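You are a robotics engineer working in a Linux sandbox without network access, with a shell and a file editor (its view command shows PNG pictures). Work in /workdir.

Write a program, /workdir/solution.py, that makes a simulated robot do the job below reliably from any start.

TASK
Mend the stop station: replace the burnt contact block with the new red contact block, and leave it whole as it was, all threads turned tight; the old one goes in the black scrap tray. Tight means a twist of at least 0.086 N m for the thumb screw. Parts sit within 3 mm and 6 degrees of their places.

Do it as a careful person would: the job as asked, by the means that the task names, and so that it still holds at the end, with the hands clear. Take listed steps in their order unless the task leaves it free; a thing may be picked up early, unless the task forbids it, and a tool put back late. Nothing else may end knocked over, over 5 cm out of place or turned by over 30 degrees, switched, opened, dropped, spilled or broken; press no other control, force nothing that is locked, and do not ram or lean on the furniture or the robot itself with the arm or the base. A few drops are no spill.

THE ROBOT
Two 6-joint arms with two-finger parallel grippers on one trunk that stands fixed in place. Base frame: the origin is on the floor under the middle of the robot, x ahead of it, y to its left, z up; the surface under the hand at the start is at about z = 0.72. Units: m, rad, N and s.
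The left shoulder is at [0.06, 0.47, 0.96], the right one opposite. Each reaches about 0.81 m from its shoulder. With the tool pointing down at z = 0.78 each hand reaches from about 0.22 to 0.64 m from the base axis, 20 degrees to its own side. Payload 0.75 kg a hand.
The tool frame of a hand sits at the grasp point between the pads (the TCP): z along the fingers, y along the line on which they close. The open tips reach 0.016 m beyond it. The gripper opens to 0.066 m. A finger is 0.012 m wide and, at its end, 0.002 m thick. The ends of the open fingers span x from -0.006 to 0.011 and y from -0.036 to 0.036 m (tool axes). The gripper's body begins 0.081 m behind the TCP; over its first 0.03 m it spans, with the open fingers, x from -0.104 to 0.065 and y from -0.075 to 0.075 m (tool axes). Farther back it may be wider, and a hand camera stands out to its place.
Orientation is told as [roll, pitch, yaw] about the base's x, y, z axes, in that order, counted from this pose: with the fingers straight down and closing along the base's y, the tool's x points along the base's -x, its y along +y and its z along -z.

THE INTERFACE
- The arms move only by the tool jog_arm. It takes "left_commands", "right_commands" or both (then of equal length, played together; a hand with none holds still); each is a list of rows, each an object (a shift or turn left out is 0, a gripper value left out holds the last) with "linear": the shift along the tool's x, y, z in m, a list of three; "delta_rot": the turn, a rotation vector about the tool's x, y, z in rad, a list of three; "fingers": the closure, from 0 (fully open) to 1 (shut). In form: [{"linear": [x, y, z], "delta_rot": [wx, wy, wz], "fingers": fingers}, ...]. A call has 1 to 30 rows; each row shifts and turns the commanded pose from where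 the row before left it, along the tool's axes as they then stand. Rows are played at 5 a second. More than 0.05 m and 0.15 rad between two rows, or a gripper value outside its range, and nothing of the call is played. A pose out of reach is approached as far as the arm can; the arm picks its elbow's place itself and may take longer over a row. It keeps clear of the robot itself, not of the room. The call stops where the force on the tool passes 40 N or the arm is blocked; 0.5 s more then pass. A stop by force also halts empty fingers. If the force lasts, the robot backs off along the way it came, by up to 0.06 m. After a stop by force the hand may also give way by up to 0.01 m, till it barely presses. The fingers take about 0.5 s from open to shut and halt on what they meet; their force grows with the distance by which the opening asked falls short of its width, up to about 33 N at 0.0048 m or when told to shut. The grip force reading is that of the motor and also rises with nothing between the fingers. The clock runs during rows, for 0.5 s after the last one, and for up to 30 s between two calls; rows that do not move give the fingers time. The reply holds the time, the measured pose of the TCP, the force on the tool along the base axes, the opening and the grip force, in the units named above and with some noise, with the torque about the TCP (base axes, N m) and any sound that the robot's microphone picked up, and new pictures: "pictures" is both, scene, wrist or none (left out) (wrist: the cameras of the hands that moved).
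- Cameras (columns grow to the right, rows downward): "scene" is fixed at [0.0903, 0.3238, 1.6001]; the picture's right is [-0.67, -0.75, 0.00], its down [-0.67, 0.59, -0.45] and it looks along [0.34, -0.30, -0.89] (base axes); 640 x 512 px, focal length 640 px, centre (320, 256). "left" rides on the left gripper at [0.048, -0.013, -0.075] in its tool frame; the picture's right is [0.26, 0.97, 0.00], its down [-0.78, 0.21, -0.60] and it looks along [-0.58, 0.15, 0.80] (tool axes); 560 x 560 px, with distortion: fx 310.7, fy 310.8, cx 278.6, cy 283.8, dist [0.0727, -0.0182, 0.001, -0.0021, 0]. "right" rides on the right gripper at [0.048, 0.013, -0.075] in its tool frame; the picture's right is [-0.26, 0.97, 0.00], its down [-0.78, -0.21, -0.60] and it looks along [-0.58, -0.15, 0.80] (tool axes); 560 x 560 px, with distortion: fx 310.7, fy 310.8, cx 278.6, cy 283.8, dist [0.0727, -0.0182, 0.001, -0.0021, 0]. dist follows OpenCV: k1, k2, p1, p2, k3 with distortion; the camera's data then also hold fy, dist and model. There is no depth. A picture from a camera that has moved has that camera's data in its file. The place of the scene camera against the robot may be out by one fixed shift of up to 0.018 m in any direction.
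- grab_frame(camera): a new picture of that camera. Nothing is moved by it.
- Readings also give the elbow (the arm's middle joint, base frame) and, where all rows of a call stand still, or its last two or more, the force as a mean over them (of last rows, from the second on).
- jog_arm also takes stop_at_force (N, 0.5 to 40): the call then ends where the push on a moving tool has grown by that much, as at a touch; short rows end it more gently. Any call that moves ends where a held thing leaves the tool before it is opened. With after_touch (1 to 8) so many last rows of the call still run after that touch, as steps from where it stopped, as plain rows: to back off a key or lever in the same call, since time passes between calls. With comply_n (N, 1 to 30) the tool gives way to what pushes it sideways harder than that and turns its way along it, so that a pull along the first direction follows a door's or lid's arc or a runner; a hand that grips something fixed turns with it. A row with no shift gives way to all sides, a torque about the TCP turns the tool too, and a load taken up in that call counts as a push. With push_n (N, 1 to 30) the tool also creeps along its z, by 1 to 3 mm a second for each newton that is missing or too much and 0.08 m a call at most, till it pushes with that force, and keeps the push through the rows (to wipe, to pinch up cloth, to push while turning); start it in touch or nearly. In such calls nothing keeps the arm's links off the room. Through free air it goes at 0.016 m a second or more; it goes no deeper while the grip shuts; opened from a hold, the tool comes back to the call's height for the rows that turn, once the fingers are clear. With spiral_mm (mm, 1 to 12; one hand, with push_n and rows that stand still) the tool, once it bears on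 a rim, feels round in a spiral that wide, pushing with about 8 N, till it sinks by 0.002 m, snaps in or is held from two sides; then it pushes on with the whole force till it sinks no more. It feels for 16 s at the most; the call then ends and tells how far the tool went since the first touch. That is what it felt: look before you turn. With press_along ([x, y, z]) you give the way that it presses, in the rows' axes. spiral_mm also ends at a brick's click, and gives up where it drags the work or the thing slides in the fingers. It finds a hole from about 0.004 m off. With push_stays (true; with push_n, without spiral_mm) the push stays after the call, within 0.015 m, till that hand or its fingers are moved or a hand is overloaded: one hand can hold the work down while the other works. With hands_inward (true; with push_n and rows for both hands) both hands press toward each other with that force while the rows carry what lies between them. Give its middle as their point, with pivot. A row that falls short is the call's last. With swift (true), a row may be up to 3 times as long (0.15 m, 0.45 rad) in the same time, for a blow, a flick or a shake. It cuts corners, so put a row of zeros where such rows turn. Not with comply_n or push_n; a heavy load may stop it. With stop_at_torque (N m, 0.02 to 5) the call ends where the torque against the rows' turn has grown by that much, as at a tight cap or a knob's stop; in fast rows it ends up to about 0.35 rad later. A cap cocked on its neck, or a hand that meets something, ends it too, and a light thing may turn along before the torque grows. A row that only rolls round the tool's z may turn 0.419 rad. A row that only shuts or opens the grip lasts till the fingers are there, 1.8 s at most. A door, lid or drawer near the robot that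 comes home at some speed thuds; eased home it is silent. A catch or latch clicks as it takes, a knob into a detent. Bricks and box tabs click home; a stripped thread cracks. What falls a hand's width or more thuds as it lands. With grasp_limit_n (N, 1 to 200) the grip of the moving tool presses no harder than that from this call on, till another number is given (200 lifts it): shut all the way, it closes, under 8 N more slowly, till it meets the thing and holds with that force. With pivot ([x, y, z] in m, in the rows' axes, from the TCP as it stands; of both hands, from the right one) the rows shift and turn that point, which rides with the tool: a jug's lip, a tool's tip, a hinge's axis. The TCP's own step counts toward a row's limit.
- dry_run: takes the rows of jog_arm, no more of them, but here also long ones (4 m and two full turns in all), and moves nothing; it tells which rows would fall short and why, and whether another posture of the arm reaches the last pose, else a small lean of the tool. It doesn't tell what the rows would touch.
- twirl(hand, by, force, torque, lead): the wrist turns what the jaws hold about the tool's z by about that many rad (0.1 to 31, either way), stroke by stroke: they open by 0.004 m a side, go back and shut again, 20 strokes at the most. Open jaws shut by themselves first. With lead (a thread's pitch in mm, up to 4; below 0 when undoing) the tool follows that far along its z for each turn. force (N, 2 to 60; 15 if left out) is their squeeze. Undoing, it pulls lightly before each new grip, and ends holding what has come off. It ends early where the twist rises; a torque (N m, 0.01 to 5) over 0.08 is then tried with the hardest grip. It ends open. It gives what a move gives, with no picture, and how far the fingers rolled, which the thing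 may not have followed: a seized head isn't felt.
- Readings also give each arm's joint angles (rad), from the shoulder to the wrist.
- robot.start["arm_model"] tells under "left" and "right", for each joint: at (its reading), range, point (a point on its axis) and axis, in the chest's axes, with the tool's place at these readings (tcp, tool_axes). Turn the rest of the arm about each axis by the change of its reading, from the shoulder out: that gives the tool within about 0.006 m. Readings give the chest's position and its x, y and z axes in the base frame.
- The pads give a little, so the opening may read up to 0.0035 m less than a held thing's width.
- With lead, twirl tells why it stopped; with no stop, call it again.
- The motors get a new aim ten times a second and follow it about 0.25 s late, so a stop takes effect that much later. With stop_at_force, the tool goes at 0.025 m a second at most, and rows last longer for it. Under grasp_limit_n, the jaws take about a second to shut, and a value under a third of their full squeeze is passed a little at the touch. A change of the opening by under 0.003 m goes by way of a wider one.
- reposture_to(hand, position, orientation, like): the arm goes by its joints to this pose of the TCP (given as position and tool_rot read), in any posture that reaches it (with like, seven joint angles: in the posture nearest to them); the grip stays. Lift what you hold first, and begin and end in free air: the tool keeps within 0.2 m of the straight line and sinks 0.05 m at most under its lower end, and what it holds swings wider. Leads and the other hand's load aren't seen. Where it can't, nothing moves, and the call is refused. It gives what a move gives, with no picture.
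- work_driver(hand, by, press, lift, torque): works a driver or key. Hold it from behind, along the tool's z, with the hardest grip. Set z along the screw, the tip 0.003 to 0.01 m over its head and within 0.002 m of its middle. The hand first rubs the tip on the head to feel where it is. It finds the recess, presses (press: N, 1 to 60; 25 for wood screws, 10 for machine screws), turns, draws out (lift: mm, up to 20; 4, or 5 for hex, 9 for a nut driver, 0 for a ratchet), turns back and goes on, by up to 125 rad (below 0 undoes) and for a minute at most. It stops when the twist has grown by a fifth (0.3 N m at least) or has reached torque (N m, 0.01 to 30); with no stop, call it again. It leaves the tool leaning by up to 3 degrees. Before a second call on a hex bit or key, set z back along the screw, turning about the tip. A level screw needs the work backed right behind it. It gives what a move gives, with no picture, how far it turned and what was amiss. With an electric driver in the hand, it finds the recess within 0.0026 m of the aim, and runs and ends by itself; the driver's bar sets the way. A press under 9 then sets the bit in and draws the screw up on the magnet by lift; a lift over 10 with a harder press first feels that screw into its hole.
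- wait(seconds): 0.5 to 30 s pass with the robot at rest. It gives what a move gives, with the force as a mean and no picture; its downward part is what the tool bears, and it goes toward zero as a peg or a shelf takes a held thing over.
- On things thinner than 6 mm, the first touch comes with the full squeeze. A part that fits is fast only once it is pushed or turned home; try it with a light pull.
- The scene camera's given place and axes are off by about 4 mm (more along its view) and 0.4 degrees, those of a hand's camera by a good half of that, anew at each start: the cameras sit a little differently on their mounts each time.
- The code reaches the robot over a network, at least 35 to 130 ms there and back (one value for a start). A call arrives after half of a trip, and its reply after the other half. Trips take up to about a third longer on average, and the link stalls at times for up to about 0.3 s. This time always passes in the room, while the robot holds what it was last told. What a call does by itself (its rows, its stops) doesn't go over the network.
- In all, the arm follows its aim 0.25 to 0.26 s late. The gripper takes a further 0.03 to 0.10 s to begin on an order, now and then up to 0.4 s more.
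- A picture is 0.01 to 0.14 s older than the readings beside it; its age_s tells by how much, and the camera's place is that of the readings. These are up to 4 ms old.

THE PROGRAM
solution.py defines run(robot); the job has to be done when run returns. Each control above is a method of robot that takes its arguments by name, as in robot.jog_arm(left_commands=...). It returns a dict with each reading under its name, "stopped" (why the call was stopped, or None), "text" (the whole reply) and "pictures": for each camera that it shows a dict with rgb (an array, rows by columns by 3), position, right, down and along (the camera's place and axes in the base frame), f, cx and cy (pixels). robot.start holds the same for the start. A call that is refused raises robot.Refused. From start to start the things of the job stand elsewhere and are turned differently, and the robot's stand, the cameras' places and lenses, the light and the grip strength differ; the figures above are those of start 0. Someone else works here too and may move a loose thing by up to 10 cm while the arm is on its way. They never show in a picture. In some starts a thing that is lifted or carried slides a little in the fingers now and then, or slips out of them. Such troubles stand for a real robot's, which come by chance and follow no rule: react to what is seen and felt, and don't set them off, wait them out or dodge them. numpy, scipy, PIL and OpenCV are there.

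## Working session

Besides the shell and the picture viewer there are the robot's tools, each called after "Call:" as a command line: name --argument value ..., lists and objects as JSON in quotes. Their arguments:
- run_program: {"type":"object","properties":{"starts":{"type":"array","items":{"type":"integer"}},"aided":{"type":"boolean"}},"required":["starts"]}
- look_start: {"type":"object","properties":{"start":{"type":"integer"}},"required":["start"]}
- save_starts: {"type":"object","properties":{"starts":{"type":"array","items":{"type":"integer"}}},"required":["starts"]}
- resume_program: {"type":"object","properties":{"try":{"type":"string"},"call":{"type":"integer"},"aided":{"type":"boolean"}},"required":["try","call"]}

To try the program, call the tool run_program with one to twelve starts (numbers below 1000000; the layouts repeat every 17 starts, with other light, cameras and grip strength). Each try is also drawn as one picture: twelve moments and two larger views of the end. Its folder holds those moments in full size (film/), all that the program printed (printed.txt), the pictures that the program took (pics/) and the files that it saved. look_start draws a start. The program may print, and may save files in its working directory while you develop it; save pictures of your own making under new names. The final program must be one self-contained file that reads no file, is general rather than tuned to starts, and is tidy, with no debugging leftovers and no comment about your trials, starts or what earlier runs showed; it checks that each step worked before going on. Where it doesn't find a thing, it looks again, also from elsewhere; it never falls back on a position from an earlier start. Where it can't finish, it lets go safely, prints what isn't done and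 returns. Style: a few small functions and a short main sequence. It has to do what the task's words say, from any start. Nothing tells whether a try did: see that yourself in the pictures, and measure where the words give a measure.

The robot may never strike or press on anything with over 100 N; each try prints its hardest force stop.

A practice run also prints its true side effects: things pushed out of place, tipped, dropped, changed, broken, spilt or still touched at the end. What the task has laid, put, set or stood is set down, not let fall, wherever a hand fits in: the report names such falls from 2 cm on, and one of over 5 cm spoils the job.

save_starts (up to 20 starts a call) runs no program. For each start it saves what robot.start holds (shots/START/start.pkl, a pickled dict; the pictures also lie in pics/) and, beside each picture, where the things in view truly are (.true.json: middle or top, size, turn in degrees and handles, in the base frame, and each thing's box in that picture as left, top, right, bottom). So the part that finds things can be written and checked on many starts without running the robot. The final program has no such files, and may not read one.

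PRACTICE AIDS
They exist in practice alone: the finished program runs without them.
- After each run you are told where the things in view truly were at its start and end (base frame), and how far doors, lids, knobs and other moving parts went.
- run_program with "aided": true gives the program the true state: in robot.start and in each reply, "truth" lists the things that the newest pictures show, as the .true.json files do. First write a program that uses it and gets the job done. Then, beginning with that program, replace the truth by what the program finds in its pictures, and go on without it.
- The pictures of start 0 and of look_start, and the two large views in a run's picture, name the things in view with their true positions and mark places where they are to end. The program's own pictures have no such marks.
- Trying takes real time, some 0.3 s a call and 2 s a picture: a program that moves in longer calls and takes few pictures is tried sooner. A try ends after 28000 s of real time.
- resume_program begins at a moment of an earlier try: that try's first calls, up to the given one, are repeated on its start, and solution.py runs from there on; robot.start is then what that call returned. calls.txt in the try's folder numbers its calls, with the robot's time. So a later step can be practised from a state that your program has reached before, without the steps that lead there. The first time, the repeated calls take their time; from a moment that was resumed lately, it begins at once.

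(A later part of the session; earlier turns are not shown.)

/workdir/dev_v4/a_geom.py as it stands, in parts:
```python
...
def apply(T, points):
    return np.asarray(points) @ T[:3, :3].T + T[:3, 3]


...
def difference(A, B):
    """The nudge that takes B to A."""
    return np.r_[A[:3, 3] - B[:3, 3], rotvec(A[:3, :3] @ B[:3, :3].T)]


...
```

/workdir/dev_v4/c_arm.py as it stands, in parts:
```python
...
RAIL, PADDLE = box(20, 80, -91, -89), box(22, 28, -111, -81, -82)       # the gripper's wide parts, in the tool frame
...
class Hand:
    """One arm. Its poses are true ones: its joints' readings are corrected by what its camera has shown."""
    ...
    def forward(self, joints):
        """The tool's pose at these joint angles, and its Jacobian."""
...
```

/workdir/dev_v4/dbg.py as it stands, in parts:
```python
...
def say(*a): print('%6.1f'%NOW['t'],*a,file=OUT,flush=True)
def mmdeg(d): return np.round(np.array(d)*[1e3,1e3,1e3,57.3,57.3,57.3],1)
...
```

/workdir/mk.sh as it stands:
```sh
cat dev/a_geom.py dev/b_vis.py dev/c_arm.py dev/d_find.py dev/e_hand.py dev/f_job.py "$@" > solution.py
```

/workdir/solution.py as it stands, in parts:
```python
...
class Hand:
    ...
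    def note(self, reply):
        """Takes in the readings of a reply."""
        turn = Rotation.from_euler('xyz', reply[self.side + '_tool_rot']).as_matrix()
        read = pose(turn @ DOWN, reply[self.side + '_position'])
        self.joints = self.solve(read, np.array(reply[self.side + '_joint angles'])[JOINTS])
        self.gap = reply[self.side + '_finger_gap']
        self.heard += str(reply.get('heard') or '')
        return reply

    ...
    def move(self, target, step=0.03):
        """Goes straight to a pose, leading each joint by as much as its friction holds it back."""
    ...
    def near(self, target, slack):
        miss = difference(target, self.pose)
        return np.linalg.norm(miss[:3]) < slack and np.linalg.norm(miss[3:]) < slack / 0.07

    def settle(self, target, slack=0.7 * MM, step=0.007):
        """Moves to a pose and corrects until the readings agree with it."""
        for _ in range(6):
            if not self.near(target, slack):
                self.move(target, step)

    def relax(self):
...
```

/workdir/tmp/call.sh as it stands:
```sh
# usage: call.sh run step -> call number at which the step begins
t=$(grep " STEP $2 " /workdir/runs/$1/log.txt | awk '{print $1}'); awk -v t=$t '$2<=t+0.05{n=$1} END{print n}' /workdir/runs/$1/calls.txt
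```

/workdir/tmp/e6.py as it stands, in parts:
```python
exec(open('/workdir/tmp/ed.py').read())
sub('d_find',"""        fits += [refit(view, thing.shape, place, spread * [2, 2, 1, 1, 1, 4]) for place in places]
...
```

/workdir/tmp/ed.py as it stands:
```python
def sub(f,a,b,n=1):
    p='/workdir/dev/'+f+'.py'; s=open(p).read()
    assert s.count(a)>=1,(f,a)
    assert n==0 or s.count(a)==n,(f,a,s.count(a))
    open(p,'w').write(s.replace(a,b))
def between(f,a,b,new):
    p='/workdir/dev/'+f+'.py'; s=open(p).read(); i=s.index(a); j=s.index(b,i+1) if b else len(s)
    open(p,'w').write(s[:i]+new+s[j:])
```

View /workdir/tmp/a.png

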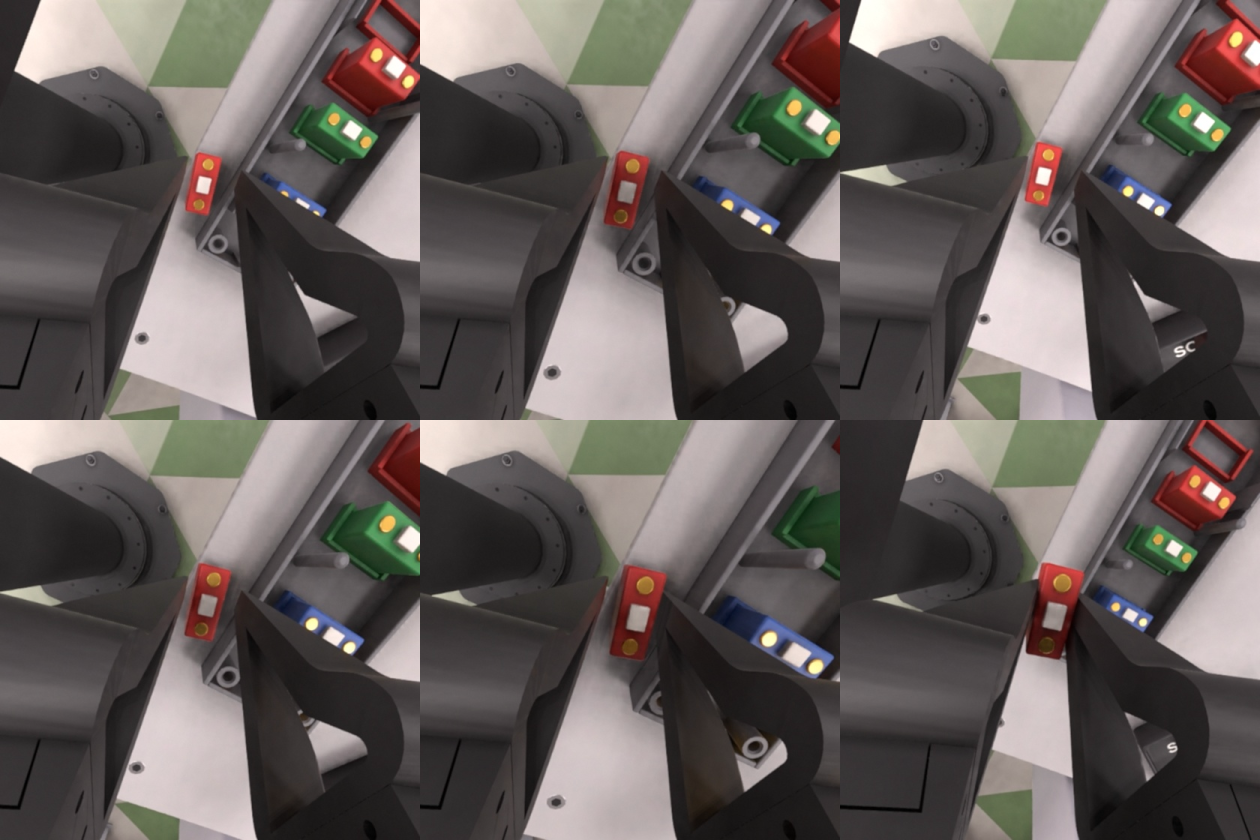

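```bash
cd /workdir; cat > tmp/opt.py <<'E'
RESUME=('047_start362',13); STOP=14
_m2=Hand.move
def _m3(self,target,step=.03):
    try: _m2(self,target,step)
    finally:
        r=self.reply; say('    MOVE',mmdeg(difference(self.pose,target)),r[self.side+'_ft_force'],r[self.side+'_wrist_torque'],'rail',np.round(apply(self.forward(self.joints)[0],RAIL).min(0),3), r['text'][:0] if 'short' not in r['text'] and 'clear' not in r['text'] else r['text'][:300])
Hand.move=_m3
E
sh mk.sh dev/dbg.py tmp/opt.py; sh tmp/call.sh 047_start362 13; cat dev/x_dry.py | head -20
```

```text
382

def run(robot):
    job=Job(robot); f=open('dry.txt','w')
    for h in job.hands: h.park()
    for h,s in ((job.left,1),(job.right,-1)):
        for x in (.22,.25,.28,.31):
            for y in ((.15,.05,-.02,-.09) if s==1 else (.05,-.05)):
                for k in range(-150,151,60):
                    p=np.array([x,s*y,TABLE+.029]); T=upright(p,h.bearing(p)+k*DEG)
                    if not h.reaches(T): print(h.side,x,y,k,'myIK',file=f); continue
                    A=h.pose; mid=upright([.33,s*.2,TABLE+.2],(h.bearing(p)+k*DEG)/2)
                    path=[A,mid,raised(T,.1),raised(T,.05),raised(T,.025),T]
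                    rows=[{'linear':(inv(a)@b)[:3,3].tolist(),'delta_rot':rotvec((inv(a)@b)[:3,:3]).tolist()} for a,b in zip(path,path[1:])]
                    try: r=robot.dry_run(**{h.side+'_commands':rows}); t=r['text'] if isinstance(r,dict) else r
                    except Exception as e: t='ERR '+str(e)
                    print(h.side,x,y,k,repr(t)[:420],file=f,flush=True)
    print(r if not isinstance(r,dict) else list(r))
```

Call:
resume_program --try "047_start362" --call 382

```text
start 362: the program ran to its end; ended at 838 s after 67 calls; force stops 1, the hardest at 42 N; side effects: none; picture: runs/048_start362/film.png
truly, at the start (base frame, m): stop station base middle [0.329, 0.149, 0.741], turned -91.0 degrees; stop station lid middle [0.329, 0.14, 0.764], turned -91.0 degrees; red contact block middle [0.262, 0.083, 0.735], turned 16.0 degrees; red button head middle [0.33, 0.19, 0.789], turned -91.0 degrees; green button head middle [0.329, 0.14, 0.784], turned -91.0 degrees; blue button head middle [0.328, 0.09, 0.784], turned -91.0 degrees; thumb screw middle [0.305, 0.236, 0.762], turned -91.0 degrees; thumb screw middle [0.357, 0.235, 0.762], turned -91.0 degrees; thumb screw middle [0.301, 0.046, 0.762], turned -91.0 degrees; thumb screw middle [0.353, 0.045, 0.762], turned -91.0 degrees; black scrap tray top [0.453, 0.026, 0.724], turned 56.0 degrees; screw stand middle [0.42, 0.395, 0.744], turned -90.0 degrees; circuit board middle [0.58, 0.33, 0.729], turned -86.0 degrees; small white cup middle [0.58, 0.55, 0.759], turned -90.0 degrees; battery pack middle [0.62, 0.45, 0.731], turned -80.0 degrees; test button middle [0.592, 0.16, 0.772], slid to -0.0 (shut 0.0, open 0.004)
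truly, at the end (base frame, m): stop station base middle [0.321, 0.157, 0.741], turned -91.0 degrees; white shield plate middle [0.352, 0.493, 0.727], turned -138.0 degrees; stop station lid middle [0.397, 0.321, 0.742], turned -3.0 degrees; red contact block middle [0.322, 0.215, 0.739], turned 89.0 degrees; red contact block middle [0.321, 0.181, 0.739], turned -91.0 degrees; green contact block middle [0.321, 0.146, 0.739], turned -91.0 degrees; blue contact block middle [0.32, 0.098, 0.739], turned -91.0 degrees; red button head middle [0.347, 0.324, 0.767], turned -3.0 degrees; blue button head middle [0.447, 0.319, 0.762], turned -3.0 degrees; thumb screw middle [0.301, 0.301, 0.75], turned -14.0 degrees; thumb screw middle [0.304, 0.352, 0.75], turned -10.0 degrees; thumb screw middle [0.491, 0.291, 0.75], turned -11.0 degrees; thumb screw middle [0.493, 0.343, 0.75], turned -9.0 degrees; burnt contact block middle [0.451, 0.025, 0.739], turned -138.0 degrees; black scrap tray top [0.454, 0.024, 0.724], turned 56.0 degrees; screw stand middle [0.42, 0.395, 0.744], turned -90.0 degrees
truly, parts that move: test button slides from 0 (shut) to 4 (open) mm: -0 at the start, -0 to -0 on the way, -0 at the end; flash button slides from 0 (shut) to 4 (open) mm: -0 at the start, -0 to -0 on the way, -0 at the end; tester lid clamp turns from 0 (shut) to 90 (open) degrees: 90 at the start, 90 to 90 on the way, 90 at the end; tester lid turns from 0 (shut) to 100 (open) degrees: -0 at the start, -0 to -0 on the way, -0 at the end; sprung pin bed slides from 0 (shut) to 1 (open) mm: -0 at the start, -0 to -0 on the way, -0 at the end
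Trouble: the left hand was stopped in row 1 (left hand): the force on the tool passed its limit at 42 N (the readings are from after the stop); the commanded pose is now the measured one
Not done: put the plate back; put the lid back; tighten a screw; tighten a screw; tighten a screw; tighten a screw; slide the station back
```

```bash
cd /workdir; head -34 runs/048_start362/log.txt | cut -c1-260; ls runs/*/dry.txt; grep -h "left 0.2[25]" runs/*/dry.txt | cut -c1-330 | head -14
```

```text
 754.4 STEP 13 fit_new [] real 533 cpu 1
 756.0     MOVE [-0.  -0.4  2.4  0.1  0.1  0.1] [1.4, -2.0, -5.9] [-0.18, -0.13, 0.01] rail [ 0.372 -0.036  0.921] 
 758.8     MOVE [ 1.8 -1.9  2.  -0.4 -1.3 -0.1] [5.9, -12.9, -5.5] [-0.21, -0.22, -0.05] rail [0.196 0.005 0.91 ] 
 761.1     MOVE [ 1.7 -0.9  3.  -0.3 -0.4  0. ] [-0.3, -2.4, 3.5] [0.23, -0.01, -0.03] rail [0.197 0.006 0.86 ] 
 761.9     MOVE [-0.9  1.4 -2.1  0.3  0.1  0.3] [-2.7, 5.8, 2.3] [-0.15, -0.18, -0.06] rail [0.195 0.008 0.854] 
 762.7     MOVE [ 0.3 -0.5 -0.8  0.1  0.1  0. ] [1.5, -1.0, -5.6] [-0.17, 0.03, 0.08] rail [0.196 0.006 0.856] 
 763.7   look 0 l new block 0.99 [ 1.   0.6 -0.5  0.  -0.  -0.1] at [0.275 0.08  0.719] 16 
 765.2     MOVE [-0.2 -0.3  1.1 -0.1 -0.1  0. ] [0.9, -2.4, 2.7] [0.19, 0.18, 0.04] rail [0.196 0.008 0.833] 
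 766.2   look 1 l new block 0.92 [ 0.3  0.1 -0.2 -0.   0.   0.2] at [0.275 0.08  0.719] 16 
 767.8     MOVE [-0.8  0.2  4.   0.2 -0.1  0.5] [-5.9, 10.7, 11.2] [0.22, -0.16, 0.03] rail [0.196 0.008 0.815] 
 768.6     MOVE [-0.5 -0.1  3.8  0.2 -0.4  1.1] [-5.2, 6.1, 18.2] [0.14, -0.15, 0.29] rail [0.196 0.007 0.814] 
 769.4     MOVE [-0.4 -0.3  3.8  0.2 -0.5  1. ] [-8.3, 13.4, 23.0] [0.01, -0.26, 0.38] rail [0.196 0.007 0.814] 
 770.4     MOVE [-0.2 -0.3  3.8  0.1 -0.3  0.6] [-8.5, 12.4, 31.0] [-0.18, -0.51, 0.41] rail [0.197 0.007 0.815] 
 771.2     MOVE [ 0.  -0.4  3.8 -0.  -0.3  0.4] [-9.4, 14.5, 36.1] [0.02, -0.47, 0.48] rail [0.197 0.007 0.815] 
 772.3     ! left  stopped in row 1 (left hand): the force on the tool passed its limit at 42 N (the readings are from after the 
 772.3 TROUBLE the left hand was stopped in row 1 (left hand): the force on the tool passed its limit at 42 N (the readings are from after the stop); the commanded pose is now the measured one | gaps (0.0228, 0.0001)
 772.3     MOVE [-0.5 -0.7  3.8  0.  -0.2  0.3] [-0.2, -2.4, 1.7] [-0.13, -0.19, -0.05] rail [0.196 0.007 0.815] 
 776.5     MOVE [ 0.9  1.8 -2.8  0.2  0.1  0.1] [6.4, -13.1, -7.0] [-0.29, 0.0, 0.05] rail [0.196 0.008 0.832] 
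 777.9     MOVE [ 1.1  0.5 -0.5  0.1  0.   0. ] [-0.1, -0.9, -6.4] [-0.26, -0.01, 0.05] rail [0.197 0.006 0.908] 
 778.8     MOVE [ 2.1  2.1  2.2  0.1 -0.3  0.1] [6.9, -12.6, -3.0] [0.18, -0.06, 0.0] rail [0.197 0.015 0.915] 
 781.3     MOVE [-0.5  2.3  2.5  0.1  0.1  0.6] [-1.1, 2.7, 3.6] [0.17, -0.01, -0.04] rail [0.195 0.016 0.863] 
 782.1     MOVE [-0.4  1.1 -0.9  0.1  0.3  0. ] [-6.2, 10.2, 3.3] [0.08, 0.12, 0.08] rail [0.195 0.015 0.86 ] 
 783.1   look 2 l new block 1.00 [ 0.  -0.1  0.2 -0.  -0.  -0.3] at [0.275 0.08  0.719] 16 
 784.5     MOVE [-0.8  1.1 -0.5 -0.   0.   0. ] [0.8, -2.1, 3.6] [0.2, 0.12, 0.06] rail [0.194 0.016 0.836] 
 785.3     MOVE [-0.9  1.3 -2.8  0.3  0.2  0. ] [-5.2, 10.5, 3.2] [-0.27, -0.02, 0.03] rail [0.194 0.016 0.833] 
 786.3     MOVE [ 0.2  0.5 -1.7  0.3  0.1 -0.1] [2.0, -2.4, -6.8] [-0.11, 0.06, 0.04] rail [0.195 0.015 0.834] 
 787.1     MOVE [ 0.1 -0.   0.5  0.1 -0.2  0. ] [4.9, -11.1, -4.9] [0.16, 0.01, 0.02] rail [0.194 0.015 0.836] 
 788.1   look 3 l new block 0.90 [-0.2 -0.2 -0.2  0.   0.   0.1] at [0.275 0.08  0.719] 16 
 790.0     MOVE [ 0.5 -1.2  1.1 -0.3 -0.3  0.5] [-5.1, 9.9, 4.5] [0.2, -0.06, -0.04] rail [0.195 0.013 0.817] 
 790.8     MOVE [-0.8 -0.5 -0.3  0.1 -0.1 -0.1] [-5.0, 8.4, 3.8] [-0.27, -0.02, 0.02] rail [0.193 0.014 0.816] 
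 791.8     MOVE [-1.6  0.1 -1.2  0.1  0.4 -0.3] [5.3, -11.6, -5.1] [0.13, -0.08, 0.0] rail [0.193 0.015 0.815] 
 792.6     MOVE [-1.5 -0.2 -1.2  0.1  0.3 -0. ] [2.3, -8.2, -5.2] [0.1, 0.13, 0.09] rail [0.193 0.014 0.815] 
 793.5     MOVE [-1.2 -0.2 -1.   0.1  0.2 -0.1] [2.0, -6.9, -6.9] [0.07, 0.12, 0.07] rail [0.194 0.015 0.815] 
 794.2     MOVE [ 1.3 -0.5  1.3 -0.2 -0.5 -0.3] [5.4, -13.5, -6.3] [0.14, 0.19, 0.08] rail [0.195 0.015 0.817] 
runs/028_start129/dry.txt
left 0.22 0.15 -150 "left hand would fall short: row 4, 5 (row 4: the arm would meet the robot's body; short by 0.028 m and 0.0 rad; no clear posture reaches the last pose from here; it does with the tool turned by [-0.052, 0.262, 0.0] rad about the base axes)"
left 0.22 0.15 -90 "left hand would fall short: row 4, 5 (row 4: the arm would meet the robot's body; short by 0.02 m and 0.0 rad; no clear posture reaches the last pose from here; it does with the tool turned by [0.227, 0.122, 0.0] rad about the base axes)"
left 0.22 0.15 -30 "left hand would fall short: row 3, 4, 5 (row 3: the arm would meet the robot's body; short by 0.027 m and 0.0 rad; no clear posture reaches the last pose from here; it does with the tool turned by [0.035, 0.524, 0.0] rad about the base axes)"
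left 0.22 0.15 30 "left hand would fall short: row 3, 4, 5 (row 3: the arm would meet the robot's body; short by 0.006 m and 0.0 rad; no clear posture reaches the last pose from here; it does with the tool turned by [-0.052, 0.262, 0.0] rad about the base axes)"
left 0.22 0.15 90 "left hand would fall short: row 4, 5 (row 4: the arm would meet the robot's body; short by 0.021 m and 0.0 rad; no clear posture reaches the last pose from here; it does with the tool turned by [-0.122, 0.227, 0.0] rad about the base axes)"
left 0.22 0.15 150 "left hand would fall short: row 3, 4, 5 (row 3: the arm would meet the robot's body; short by 0.028 m and 0.0 rad; no clear posture reaches the last pose from here; it does with the tool turned by [-0.349, 0.401, -0.017] rad about the base axes)"
left 0.22 0.05 -150 "left hand would fall short: row 3, 4, 5 (row 3: the arm would meet the robot's body; short by 0.009 m and 0.0 rad; no clear posture reaches the last pose from here; it does with the tool turned by [-0.017, 0.262, 0.0] rad about the base axes)"
left 0.22 0.05 -90 "left hand would fall short: row 4, 5 (row 4: the arm would meet the robot's body; short by 0.012 m and 0.0 rad; no clear posture reaches the last pose from here; it does with the tool turned by [0.244, 0.087, 0.0] rad about the base axes)"
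left 0.22 0.05 -30 "left hand would fall short: row 3, 4, 5 (row 3: the arm would meet the robot's body; short by 0.028 m and 0.0 rad; no clear posture reaches the last pose from here; it does with the tool turned by [0.087, 0.524, 0.0] rad about the base axes)"
left 0.22 0.05 30 "left hand would fall short: row 3, 4, 5 (row 3: the arm would meet the robot's body; short by 0.015 m and 0.0 rad; no clear posture reaches the last pose from here; it does with the tool turned by [-0.017, 0.262, 0.0] rad about the base axes)"
left 0.22 0.05 90 "left hand would fall short: row 4, 5 (row 4: the arm would meet the robot's body; short by 0.015 m and 0.0 rad; no clear posture reaches the last pose from here; it does with the tool turned by [-0.244, 0.105, 0.0] rad about the base axes)"
left 0.22 0.05 150 "left hand would fall short: row 3, 4, 5 (row 3: the arm would meet the robot's body; short by 0.031 m and 0.0 rad; no clear posture reaches the last pose from here; it does with the tool turned by [-0.297, 0.419, -0.017] rad about the base axes)"
left 0.22 -0.02 -150 "left hand would fall short: row 3, 4, 5 (row 3: the arm would meet the robot's body; short by 0.011 m and 0.0 rad; no clear posture reaches the last pose from here; it does with the tool turned by [-0.017, 0.262, 0.0] rad about the base axes)"
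left 0.22 -0.02 -90 "left hand would fall short: row 4, 5 (row 4: the arm would meet the robot's body; short by 0.005 m and 0.0 rad; another posture of the arm reaches the last pose)"
```

```bash
cd /workdir; cat > tmp/e.py <<'E'
exec(open('/workdir/tmp/ed.py').read())
sub('c_arm','''        """Moves to a pose and corrects until the readings agree with it."""
        for _ in range(6):
            if not self.near(target, slack):
                self.move(target, step)
''','''        """Moves to a pose and corrects until the readings agree with it, or the tool comes to rest on something."""
        for tries in range(6):
            if self.near(target, slack) or (tries and self.upthrust > 15):
                return
            self.move(target, step)
''')
sub('c_arm','''        self.gap = reply[self.side + '_finger_gap']
''','''        self.gap, self.upthrust = reply[self.side + '_finger_gap'], reply[self.side + '_ft_force'][2]
''')
E
python3 tmp/e.py; cat dev/x_tw.py; grep -l "x_tw\|def tw" runs/*/solution.py | head; ls runs | head -60 | tr '\n' ' '; grep -l "TW\|tw.txt" runs/*/solution.py; ls runs/*/*.txt | grep -v "calls\|printed\|log.txt"
```

```text
def run(robot):
    job=Job(robot); job.calibrate(); h,lid=job.left,job.lid; screw=SCREWS[0]; f=open('tw.txt','w')
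    def rep(tag,r):
        ts=[t for t in r['truth'] if t['name']=='thumb screw']; p=lid.at(*screw,0)
        t=min(ts,key=lambda t:np.linalg.norm(np.array(t['centre'])[:2]-p[:2])); L=[t for t in r['truth'] if t['name']=='stop station lid'][0]
        print(tag,'j %.1f'%np.degrees(h.joints[5]),'T',r['left_wrist_torque'][2],'screw',t['yaw']-L['yaw'],'lid',L['yaw'],'grip',r['left_gripper_force'],r.get('heard') or '',(r['stopped'] or '')[:20],file=f,flush=True)
    def go(tag,rows,**k): rep(tag,h.jog(rows+[STILL]*3,pictures='wrist',**k))
    reach_screw(h,lid,screw,1); look(h,lid); p=lid.at(*screw,HEAD_GRIP); h.settle(upright(p,h.bearing(p)),.9*MM); h.relax()
    go('free+',roll_rows(.1)); go('free+',roll_rows(.1)); go('free-',roll_rows(-.1)); go('free-',roll_rows(-.1))
    go('grip',[grip_row(0)],grasp_limit_n=30)
    for _ in range(16): go('undo',roll_rows(-.07))
    for _ in range(30): go('tight',roll_rows(.07))
    for _ in range(8): go('undo',roll_rows(-.07))
    for _ in range(4):
        go('open',[grip_row(HEAD_OPEN)]); look(h,lid); h.settle(upright(lid.at(*screw,HEAD_GRIP),h.bearing(p)+1),.9*MM); h.relax(); go('wound',[])
        go('stop',[grip_row(0)]+roll_rows(3),grasp_limit_n=30,stop_at_torque=.1)
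    for _ in range(3):
        go('open',[grip_row(HEAD_OPEN)]); look(h,lid); h.settle(upright(lid.at(*screw,HEAD_GRIP),h.bearing(p)+1),.9*MM); h.relax(); go('wound',[])
        go('proof',[grip_row(0)]+roll_rows(.15)*5,grasp_limit_n=30)
    go('open',[grip_row(HEAD_OPEN)])
runs/030_start129/solution.py
runs/030_start148/solution.py
runs/030_start166/solution.py
runs/030_start184/solution.py
runs/030_start202/solution.py
runs/030_start220/solution.py
runs/030_start36/solution.py
runs/030_start55/solution.py
runs/030_start92/solution.py
runs/031_start220/solution.py
002_start1 003_start0 004_start8 005_start1 005_start8 006_start0 007_start0 008_start0 009_start0 010_start0 011_start0 012_start0 013_start0 014_start0 015_start0 016_start0 017_start0 018_start0 019_start0 020_start0 021_start0 022_start0 023_start0 024_start1 024_start10 024_start11 024_start3 024_start5 024_start6 025_start0 025_start5 026_start0 026_start11 026_start3 026_start9 027_start110 027_start129 027_start18 027_start36 027_start55 027_start74 028_start129 029_start0 029_start18 030_start129 030_start148 030_start166 030_start184 030_start202 030_start220 030_start36 030_start55 030_start92 031_start220 032_start220 033_start0 033_start129 033_start220 034_start36 035_start36 runs/025_start0/solution.py
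runs/025_start5/solution.py
runs/026_start0/solution.py
runs/026_start11/solution.py
runs/026_start3/solution.py
runs/026_start9/solution.py
runs/027_start110/solution.py
runs/027_start129/solution.py
runs/027_start18/solution.py
runs/027_start36/solution.py
runs/027_start55/solution.py
runs/027_start74/solution.py
runs/028_start129/solution.py
runs/029_start0/solution.py
runs/029_start18/solution.py
runs/028_start129/dry.txt
runs/029_start0/tw.txt
runs/029_start18/tw.txt
```

```bash
cd /workdir; paste <(awk '{print $1,$3,$5,$7,$9,$11}' runs/029_start0/tw.txt) <(awk '{print $1,$3,$5,$7,$9,$11}' runs/029_start18/tw.txt) | column -t
```

```text
bash: column: command not found
```

```bash
cd /workdir; paste <(awk '{print $1,$3,$5,$7,$9}' runs/029_start0/tw.txt) <(awk '{print "|",$3,$5,$7,$9}' runs/029_start18/tw.txt)
```

```text
free+ -7.3 0.02 0.0 -113.0	| -4.5 0.02 0.0 -73.0
free+ -13.0 0.09 0.0 -113.0	| -10.6 -0.04 0.0 -73.0
free- -8.1 -0.08 0.0 -113.0	| -4.9 0.05 0.0 -73.0
free- -2.9 -0.06 0.0 -113.0	| 0.8 -0.07 0.0 -73.0
grip -2.2 0.06 0.0 -113.0	| 0.8 0.01 0.0 -73.0
undo 1.0 -0.13 4.0 -113.0	| 4.7 -0.05 4.0 -73.0
undo 5.3 -0.1 8.0 -113.0	| 8.7 -0.06 8.0 -73.0
undo 9.5 0.02 12.0 -113.0	| 12.9 0.03 12.0 -73.0
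undo 13.2 -0.04 16.0 -113.0	| 16.7 0.02 16.0 -73.0
undo 18.1 0.05 21.0 -113.0	| 20.9 0.05 20.0 -73.0
undo 21.6 -0.07 25.0 -113.0	| 24.6 -0.11 23.0 -73.0
undo 25.0 -0.1 28.0 -113.0	| 28.8 -0.01 28.0 -73.0
undo 29.3 -0.08 32.0 -113.0	| 32.9 -0.04 32.0 -73.0
undo 33.2 -0.08 36.0 -113.0	| 37.0 -0.08 36.0 -73.0
undo 37.4 -0.08 40.0 -113.0	| 40.9 -0.06 40.0 -73.0
undo 42.2 0.05 45.0 -113.0	| 44.8 -0.11 44.0 -73.0
undo 45.3 -0.06 48.0 -113.0	| 49.0 0.0 48.0 -73.0
undo 49.4 -0.12 53.0 -113.0	| 53.0 0.0 52.0 -73.0
undo 53.4 -0.12 57.0 -113.0	| 56.8 -0.13 56.0 -73.0
undo 57.8 0.03 61.0 -113.0	| 60.9 -0.05 60.0 -73.0
undo 61.5 -0.08 65.0 -113.0	| 64.8 -0.09 64.0 -73.0
tight 58.2 0.08 61.0 -113.0	| 61.2 -0.01 60.0 -73.0
tight 54.8 0.12 58.0 -113.0	| 56.7 -0.08 56.0 -73.0
tight 49.9 -0.03 53.0 -113.0	| 53.1 0.06 53.0 -73.0
tight 46.8 0.1 50.0 -113.0	| 49.0 -0.01 48.0 -73.0
tight 42.4 0.09 46.0 -113.0	| 44.8 0.02 44.0 -73.0
tight 38.8 0.1 42.0 -113.0	| 41.1 -0.06 40.0 -73.0
tight 33.9 -0.04 38.0 -113.0	| 37.0 -0.08 36.0 -73.0
tight 30.5 0.13 34.0 -113.0	| 32.6 -0.02 32.0 -73.0
tight 26.7 0.12 30.0 -113.0	| 29.3 0.09 29.0 -73.0
tight 22.7 0.13 27.0 -113.0	| 25.1 -0.01 24.0 -73.0
tight 18.5 0.1 22.0 -113.0	| 20.9 -0.03 20.0 -73.0
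tight 14.3 0.08 19.0 -113.0	| 16.9 -0.02 17.0 -73.0
tight 10.9 0.05 15.0 -113.0	| 12.9 -0.03 13.0 -73.0
tight 6.8 0.08 11.0 -113.0	| 9.2 0.01 9.0 -73.0
tight 2.5 0.11 7.0 -113.0	| 4.8 -0.01 4.0 -73.0
tight -1.1 0.09 3.0 -113.0	| 0.9 -0.03 1.0 -73.0
tight -5.2 0.09 -1.0 -113.0	| -2.9 0.03 -3.0 -73.0
tight -10.1 0.03 -5.0 -113.0	| -6.9 -0.03 -7.0 -73.0
tight -13.8 0.14 -9.0 -113.0	| -10.5 0.11 -11.0 -73.0
tight -17.6 0.14 -13.0 -113.0	| -14.3 0.02 -13.0 -74.0
tight -21.7 0.09 -17.0 -113.0	| -18.4 0.01 -17.0 -74.0
tight -25.3 0.23 -21.0 -112.0	| -22.7 0.04 -17.0 -74.0
tight -29.1 0.17 -24.0 -113.0	| -26.1 0.07 -20.0 -74.0
tight -33.1 0.2 -27.0 -113.0	| -30.5 0.06 -22.0 -74.0
tight -37.0 0.22 -29.0 -113.0	| -34.0 0.09 -25.0 -74.0
tight -41.0 0.25 -31.0 -113.0	| -38.0 0.12 -28.0 -74.0
tight -44.8 0.15 -33.0 -113.0	| -42.1 0.14 -30.0 -74.0
tight -48.4 0.22 -35.0 -113.0	| -45.7 0.15 -32.0 -74.0
tight -52.9 0.21 -36.0 -113.0	| -50.3 0.14 -33.0 -74.0
tight -57.3 0.17 -36.0 -113.0	| -53.8 0.21 -34.0 -74.0
undo -55.7 -0.25 -34.0 -113.0	| -51.9 -0.1 -34.0 -73.0
undo -51.3 -0.17 -30.0 -113.0	| -47.8 -0.11 -33.0 -73.0
undo -47.0 -0.22 -26.0 -113.0	| -43.5 -0.08 -33.0 -73.0
undo -43.1 -0.15 -22.0 -113.0	| -39.4 -0.09 -32.0 -73.0
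undo -39.3 -0.16 -18.0 -113.0	| -35.8 -0.13 -31.0 -73.0
undo -35.2 -0.1 -14.0 -113.0	| -31.5 -0.12 -27.0 -73.0
undo -31.1 -0.09 -10.0 -113.0	| -28.0 -0.16 -23.0 -73.0
undo -26.8 -0.14 -6.0 -113.0	| -23.7 -0.06 -19.0 -73.0
open -25.9 0.04 -5.0 -113.0	| -23.3 -0.05 -19.0 -73.0
wound 55.6 0.01 -5.0 -113.0	| 58.9 -0.05 -19.0 -73.0
stop -114.5 -0.06 -38.0 -113.0	| 6.2 -0.12 -34.0 -73.0
open -114.8 -0.03 -38.0 -113.0	| 6.6 -0.08 -33.0 -73.0
wound 55.4 0.06 -38.0 -113.0	| 58.8 -0.04 -33.0 -73.0
stop -81.6 -0.33 -36.0 -113.0	| 22.2 -0.19 -24.0 -73.0
open -79.9 -0.11 -35.0 -113.0	| 23.2 0.01 -23.0 -73.0
wound 55.2 0.04 -35.0 -113.0	| 59.2 0.03 -23.0 -73.0
stop -0.3 -0.19 -36.0 -113.0	| -78.5 -0.06 -28.0 -73.0
open 0.4 -0.08 -36.0 -113.0	| -76.5 0.0 -28.0 -73.0
wound 55.3 -0.06 -36.0 -113.0	| 58.5 -0.03 -28.0 -73.0
stop 42.3 -0.2 -21.0 -113.0	| 23.7 -0.26 -35.0 -73.0
open 43.0 -0.08 -21.0 -113.0	| 25.3 0.0 -35.0 -73.0
wound 55.3 -0.06 -21.0 -113.0	| 59.1 0.02 -35.0 -73.0
proof 13.5 0.19 -35.0 -113.0	| 17.2 0.14 -36.0 -73.0
open 12.7 0.06 -35.0 -113.0	| 16.7 0.09 -36.0 -73.0
wound 55.3 0.07 -35.0 -113.0	| 58.9 -0.03 -36.0 -73.0
proof 13.5 0.25 -36.0 -113.0	| 17.5 0.21 -37.0 -73.0
open 12.6 0.07 -36.0 -113.0	| 16.6 0.11 -37.0 -73.0
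wound 54.6 -0.03 -36.0 -113.0	| 58.2 -0.04 -37.0 -73.0
proof 13.3 0.21 -37.0 -113.0	| 16.8 0.27 -38.0 -73.0
open 12.6 0.08 -37.0 -113.0	| 15.9 0.09 -38.0 -73.0
```

```bash
cd /workdir; grep -l "crack" runs/*/log.txt; for r in runs/037_* runs/038_*; do echo $r $(awk '/STEP/{if(t&&l)printf "[%s ] ",l; l=""; t=($4=="tighten")} t&&/twist/{g=$NF} t&&/look/&&/screw/{a=$NF; if(p){l=l" "a; p=0}} t&&/pull_tight/{l=l" "a">("$3")"; p=1} END{print "grip",g}' $r/log.txt); done; for r in runs/04[67]_*; do echo -n "$r $(grep twist $r/log.txt | tail -1 | awk '{print $NF}'); "; done
```

```text
runs/037_start242 [ -36>(0.038) -37 -37>(0.020) -38 -30>(0.088) -38 ] [ -39>(0.057) -40 -40>(0.103) -42 ] [ -29>(0.160) -35 ] [ -39>(0.167) -42 ] grip 33
runs/037_start243 grip
runs/037_start245 grip
runs/037_start248 [ -28>(0.243) -31 ] [ -45>(0.092) -51 ] [ -42>(0.140) -91 ] [ -33>(0.143) -37 ] grip 33
runs/037_start250 [ -41>(0.088) -42 ] [ -44>(0.210) -45 ] [ -34>(0.147) -42 ] [ -43>(0.120) -50 ] grip 32
runs/037_start254 [ -41>(0.025) -42 -42>(0.153) -44 ] [ -42>(0.030) -46 -46>(0.218) -47 ] [ -39>(0.102) -43 ] [ -28>(0.100) -29 ] grip 33
runs/038_start257 [ -46>(0.142) -77 -77>(0.118) -78 ] [ -39>(0.023) -41 -41>(0.142) -43 ] [ -29>(0.210) -34 -34>(0.172) -35 ] [ -35>(0.013) -35 -35>(0.140) -38 ] grip 33
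runs/038_start260 [ -40>(-0.033) -41 -41>(-0.045) -42 -45>(0.032) -46 -46>(0.167) -48 ] [ -36>(0.113) -37 -37>(0.022) -38 ] [ -34>(0.085) -38 -38>(0.160) -39 ] [ -40>(0.020) -44 -44>(0.053) -45 -30>(0.015) -45 -45>(0.133) -46 ] grip 33
runs/038_start262 [ -32>(0.090) -38 -38>(0.063) -38 ] [ -51>(0.122) -94 -94>(0.008) -96 ] [ -42>(0.062) -60 -60>(0.140) -62 ] [ -43>(0.158) -45 -45>(0.127) -47 ] grip 33
runs/038_start264 [ -40>(0.077) -46 -46>(0.100) -47 ] [ -43>(0.097) -44 -44>(0.038) -45 ] [ -42>(0.108) -53 -53>(0.067) -54 ] [ -39>(0.138) -46 -46>(0.188) -48 ] grip 32
runs/038_start268 grip
runs/038_start270 [ -43>(0.065) -45 -45>(0.238) -45 ] [ -54>(0.203) -55 -55>(0.135) -56 ] [ -39>(0.108) -47 -36>(0.098) -42 -42>(0.108) -44 ] [ -39>(0.143) -41 -41>(0.145) -44 ] grip 33
runs/046_start340 33; runs/046_start341 33; runs/046_start343 ; runs/046_start344 33; runs/046_start346 32; runs/046_start348 33; runs/046_start350 33; runs/046_start351 33; runs/046_start352 33; runs/046_start353 33; runs/046_start354 33; runs/046_start356 33; runs/047_start358 34; runs/047_start359 33; runs/047_start360 34; runs/047_start362 33; runs/047_start363 33; runs/047_start364 33; runs/047_start365 33; runs/047_start366 33; runs/047_start367 33; runs/047_start370 33; runs/047_start371 33; runs/047_start372 32; 
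```

```bash
cd /workdir; grep -H "not where it was" runs/*/log.txt | cut -c1-110; grep -B8 -A4 -m1 "not where it was" runs/026_start9/log.txt | cut -c1-170; grep -B4 -A4 -m1 "not where it was" runs/025_start0/log.txt | cut -c1-170
```

```text
runs/025_start0/log.txt: 831.0 TROUBLE the new block is not where it was
runs/025_start0/log.txt: 879.5 TROUBLE the new block is not where it was
runs/025_start0/log.txt: 920.9 TROUBLE the new block is not where it was
runs/025_start0/log.txt: 953.9 TROUBLE the new block is not where it was
runs/025_start0/log.txt:1001.3 TROUBLE the new block is not where it was
runs/026_start9/log.txt: 916.0 TROUBLE the base is not where it was
runs/026_start9/log.txt: 948.2 TROUBLE the base is not where it was
runs/026_start9/log.txt: 984.5 TROUBLE the base is not where it was
runs/026_start9/log.txt:1020.6 TROUBLE the base is not where it was
runs/026_start9/log.txt:1052.5 TROUBLE the base is not where it was
runs/027_start36/log.txt: 888.0 TROUBLE the burnt block is not where it was
runs/027_start36/log.txt: 911.0 TROUBLE the burnt block is not where it was
runs/035_start36/log.txt: 897.5 TROUBLE the burnt block is not where it was
runs/047_start358/log.txt:1035.3 TROUBLE the plate is not where it was | gaps (0.0661, 0.0228)
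 896.5   look 91 l plate 1.00 [-0.   0.4  0.1  0.  -0.  -0.1] at [0.316 0.452 0.686] -139 true [0.318, 0.448, 0.727] -139.0 tilt 0
 897.9   grasp left plate gap 55.2 off [ 1.4  0.8  0.1  0.1 -0.4  0.2] lean 0
 902.5   held 92 l plate 1.00 [-0.4 -1.3 -0.4  0.1 -0.4 -0.1] gap 55.2 true [0.318, 0.447, 0.804] -138.0 tilt 0
 909.7   held 93 l plate 0.99 kept gap 55.2 true [0.329, -0.003, 0.808] -92.0 tilt 1
 909.7   look 93 l base 1.00 [ 1.   0.6 -0.6  0.4  0.   0.1] at [0.332 0.002 0.721] -92 true [0.33, 0.006, 0.741] -92.0 tilt 0
 913.3   held 94 l plate 1.00 kept gap 55.2 true [0.33, -0.004, 0.789] -92.0 tilt 0
 913.3   look 94 l base 1.00 [-0.2  0.2  0.3  0.1  0.  -0. ] at [0.332 0.002 0.721] -92 true [0.33, 0.006, 0.741] -92.0 tilt 0
 916.0   held 95 l plate 1.00 kept gap 55.2 true [0.331, -0.002, 0.774] -92.0 tilt 0
 916.0 TROUBLE the base is not where it was
 916.0   look 95 l base 0.00 [0. 0. 0. 0. 0. 0.] at [0.332 0.002 0.721] -92 true [0.33, 0.006, 0.741] -92.0 tilt 0
 932.5   spot 96 base True (array([0.332, 0.002, 0.72 ]), -93) true [0.33, 0.006, 0.741] -92.0 tilt 0
 942.7   held 97 l plate 1.00 kept gap 55.2 true [0.33, -0.005, 0.806] -92.0 tilt 0
 942.7   look 97 l base 1.00 [ 0.2  0.1  0.9  0.1 -0.1  0.3] at [0.332 0.002 0.721] -92 true [0.33, 0.006, 0.741] -92.0 tilt 0
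 805.0   press left 2 [ -0.2   0.1 -19.    0.1   0.    0.1] [-8.2, 8.4, 5.4] z 11.9
 810.0 STEP 13 fit_new [] real 1014 cpu 38
 820.4   look 81 l new block 0.67 [-0.5  2.6  0.2 -0.   0.  -0.2] at [ 0.366 -0.002  0.72 ] 11 true [0.366, 0.208, 0.739] -111.0 tilt 0
 823.1   look 82 l new block 0.56 [-0.1  0.3 -0.1 -0.   0.  -0. ] at [ 0.366 -0.002  0.72 ] 11 true [0.366, 0.208, 0.739] -111.0 tilt 0
 831.0 TROUBLE the new block is not where it was
 831.0   look 83 l new block 0.53 [0. 0. 0. 0. 0. 0.] at [ 0.366 -0.002  0.72 ] 11 true [0.366, 0.208, 0.739] -111.0 tilt 0
 842.8   spot 84 base True (array([0.356, 0.181, 0.72 ]), -110) true [0.357, 0.185, 0.741] -111.0 tilt 0
 850.4   spot 85 new block True (array([ 0.366, -0.004,  0.72 ]), 11) true [0.366, 0.208, 0.739] -111.0 tilt 0
 864.7   look 86 l new block 0.64 [-0.4  2.6  0.2 -0.   0.  -0.2] at [ 0.366 -0.002  0.72 ] 11 true [0.366, 0.208, 0.739] -111.0 tilt 0
```

```bash
cd /workdir; sh mk.sh; wc solution.py; python3 - <<'E'
import ast,re,collections
s=open('solution.py').read(); t=ast.parse(s)
defs=set()
for n in ast.walk(t):
    if isinstance(n,(ast.FunctionDef,ast.ClassDef)): defs.add(n.name)
    if isinstance(n,ast.Name) and isinstance(n.ctx,ast.Store): defs.add(n.id)
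    if isinstance(n,ast.Attribute) and isinstance(n.ctx,ast.Store): defs.add(n.attr)
    if isinstance(n,ast.arg): defs.add(n.arg)
    if isinstance(n,ast.alias): defs.add(n.asname or n.name)
use=collections.Counter()
for n in ast.walk(t):
    if isinstance(n,ast.Name) and isinstance(n.ctx,ast.Load): use[n.id]+=1
    if isinstance(n,ast.Attribute) and isinstance(n.ctx,ast.Load): use[n.attr]+=1
print('unused',[d for d in defs if not use[d]])
for f in ast.walk(t):
    if isinstance(f,ast.FunctionDef):
        loads={n.id for n in ast.walk(f) if isinstance(n,ast.Name) and isinstance(n.ctx,ast.Load)}
        st={n.id for n in ast.walk(f) if isinstance(n,ast.Name) and isinstance(n.ctx,ast.Store)}|{a.arg for a in f.args.args}
        u=st-loads-{'_','self'}
        if u: print(f.name,u)
print(max(len(l) for l in s.split('\n')), sorted([(f.end_lineno-f.lineno+1,f.name) for f in ast.walk(t) if isinstance(f,ast.FunctionDef)])[-8:])
print(re.findall(r'.*(?:open\(|truth|print\(|start \d|trial|debug).*',s))
E
```

```text
 1413  8567 67178 solution.py
unused ['_', 'run', '__init__']
search {'score'}
120 [(17, 'move'), (18, 'fit'), (18, 'pull_burnt'), (18, 'push_home'), (19, 'calibrate'), (19, 'outline'), (21, 'run'), (21, 'search')]
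["                print('Trouble:', trouble)", "    print('Not done: ' + '; '.join(step[0] for step in steps) if steps else 'Done.')"]
```

```bash
cd /workdir; rm -rf dev_v5; cp -r dev dev_v5; sh mk.sh; md5sum solution.py; grep -c "log.txt\|pickle" solution.py
```

```text
4b4e93d1d2537834a86af8cb4814531d  solution.py
0
```

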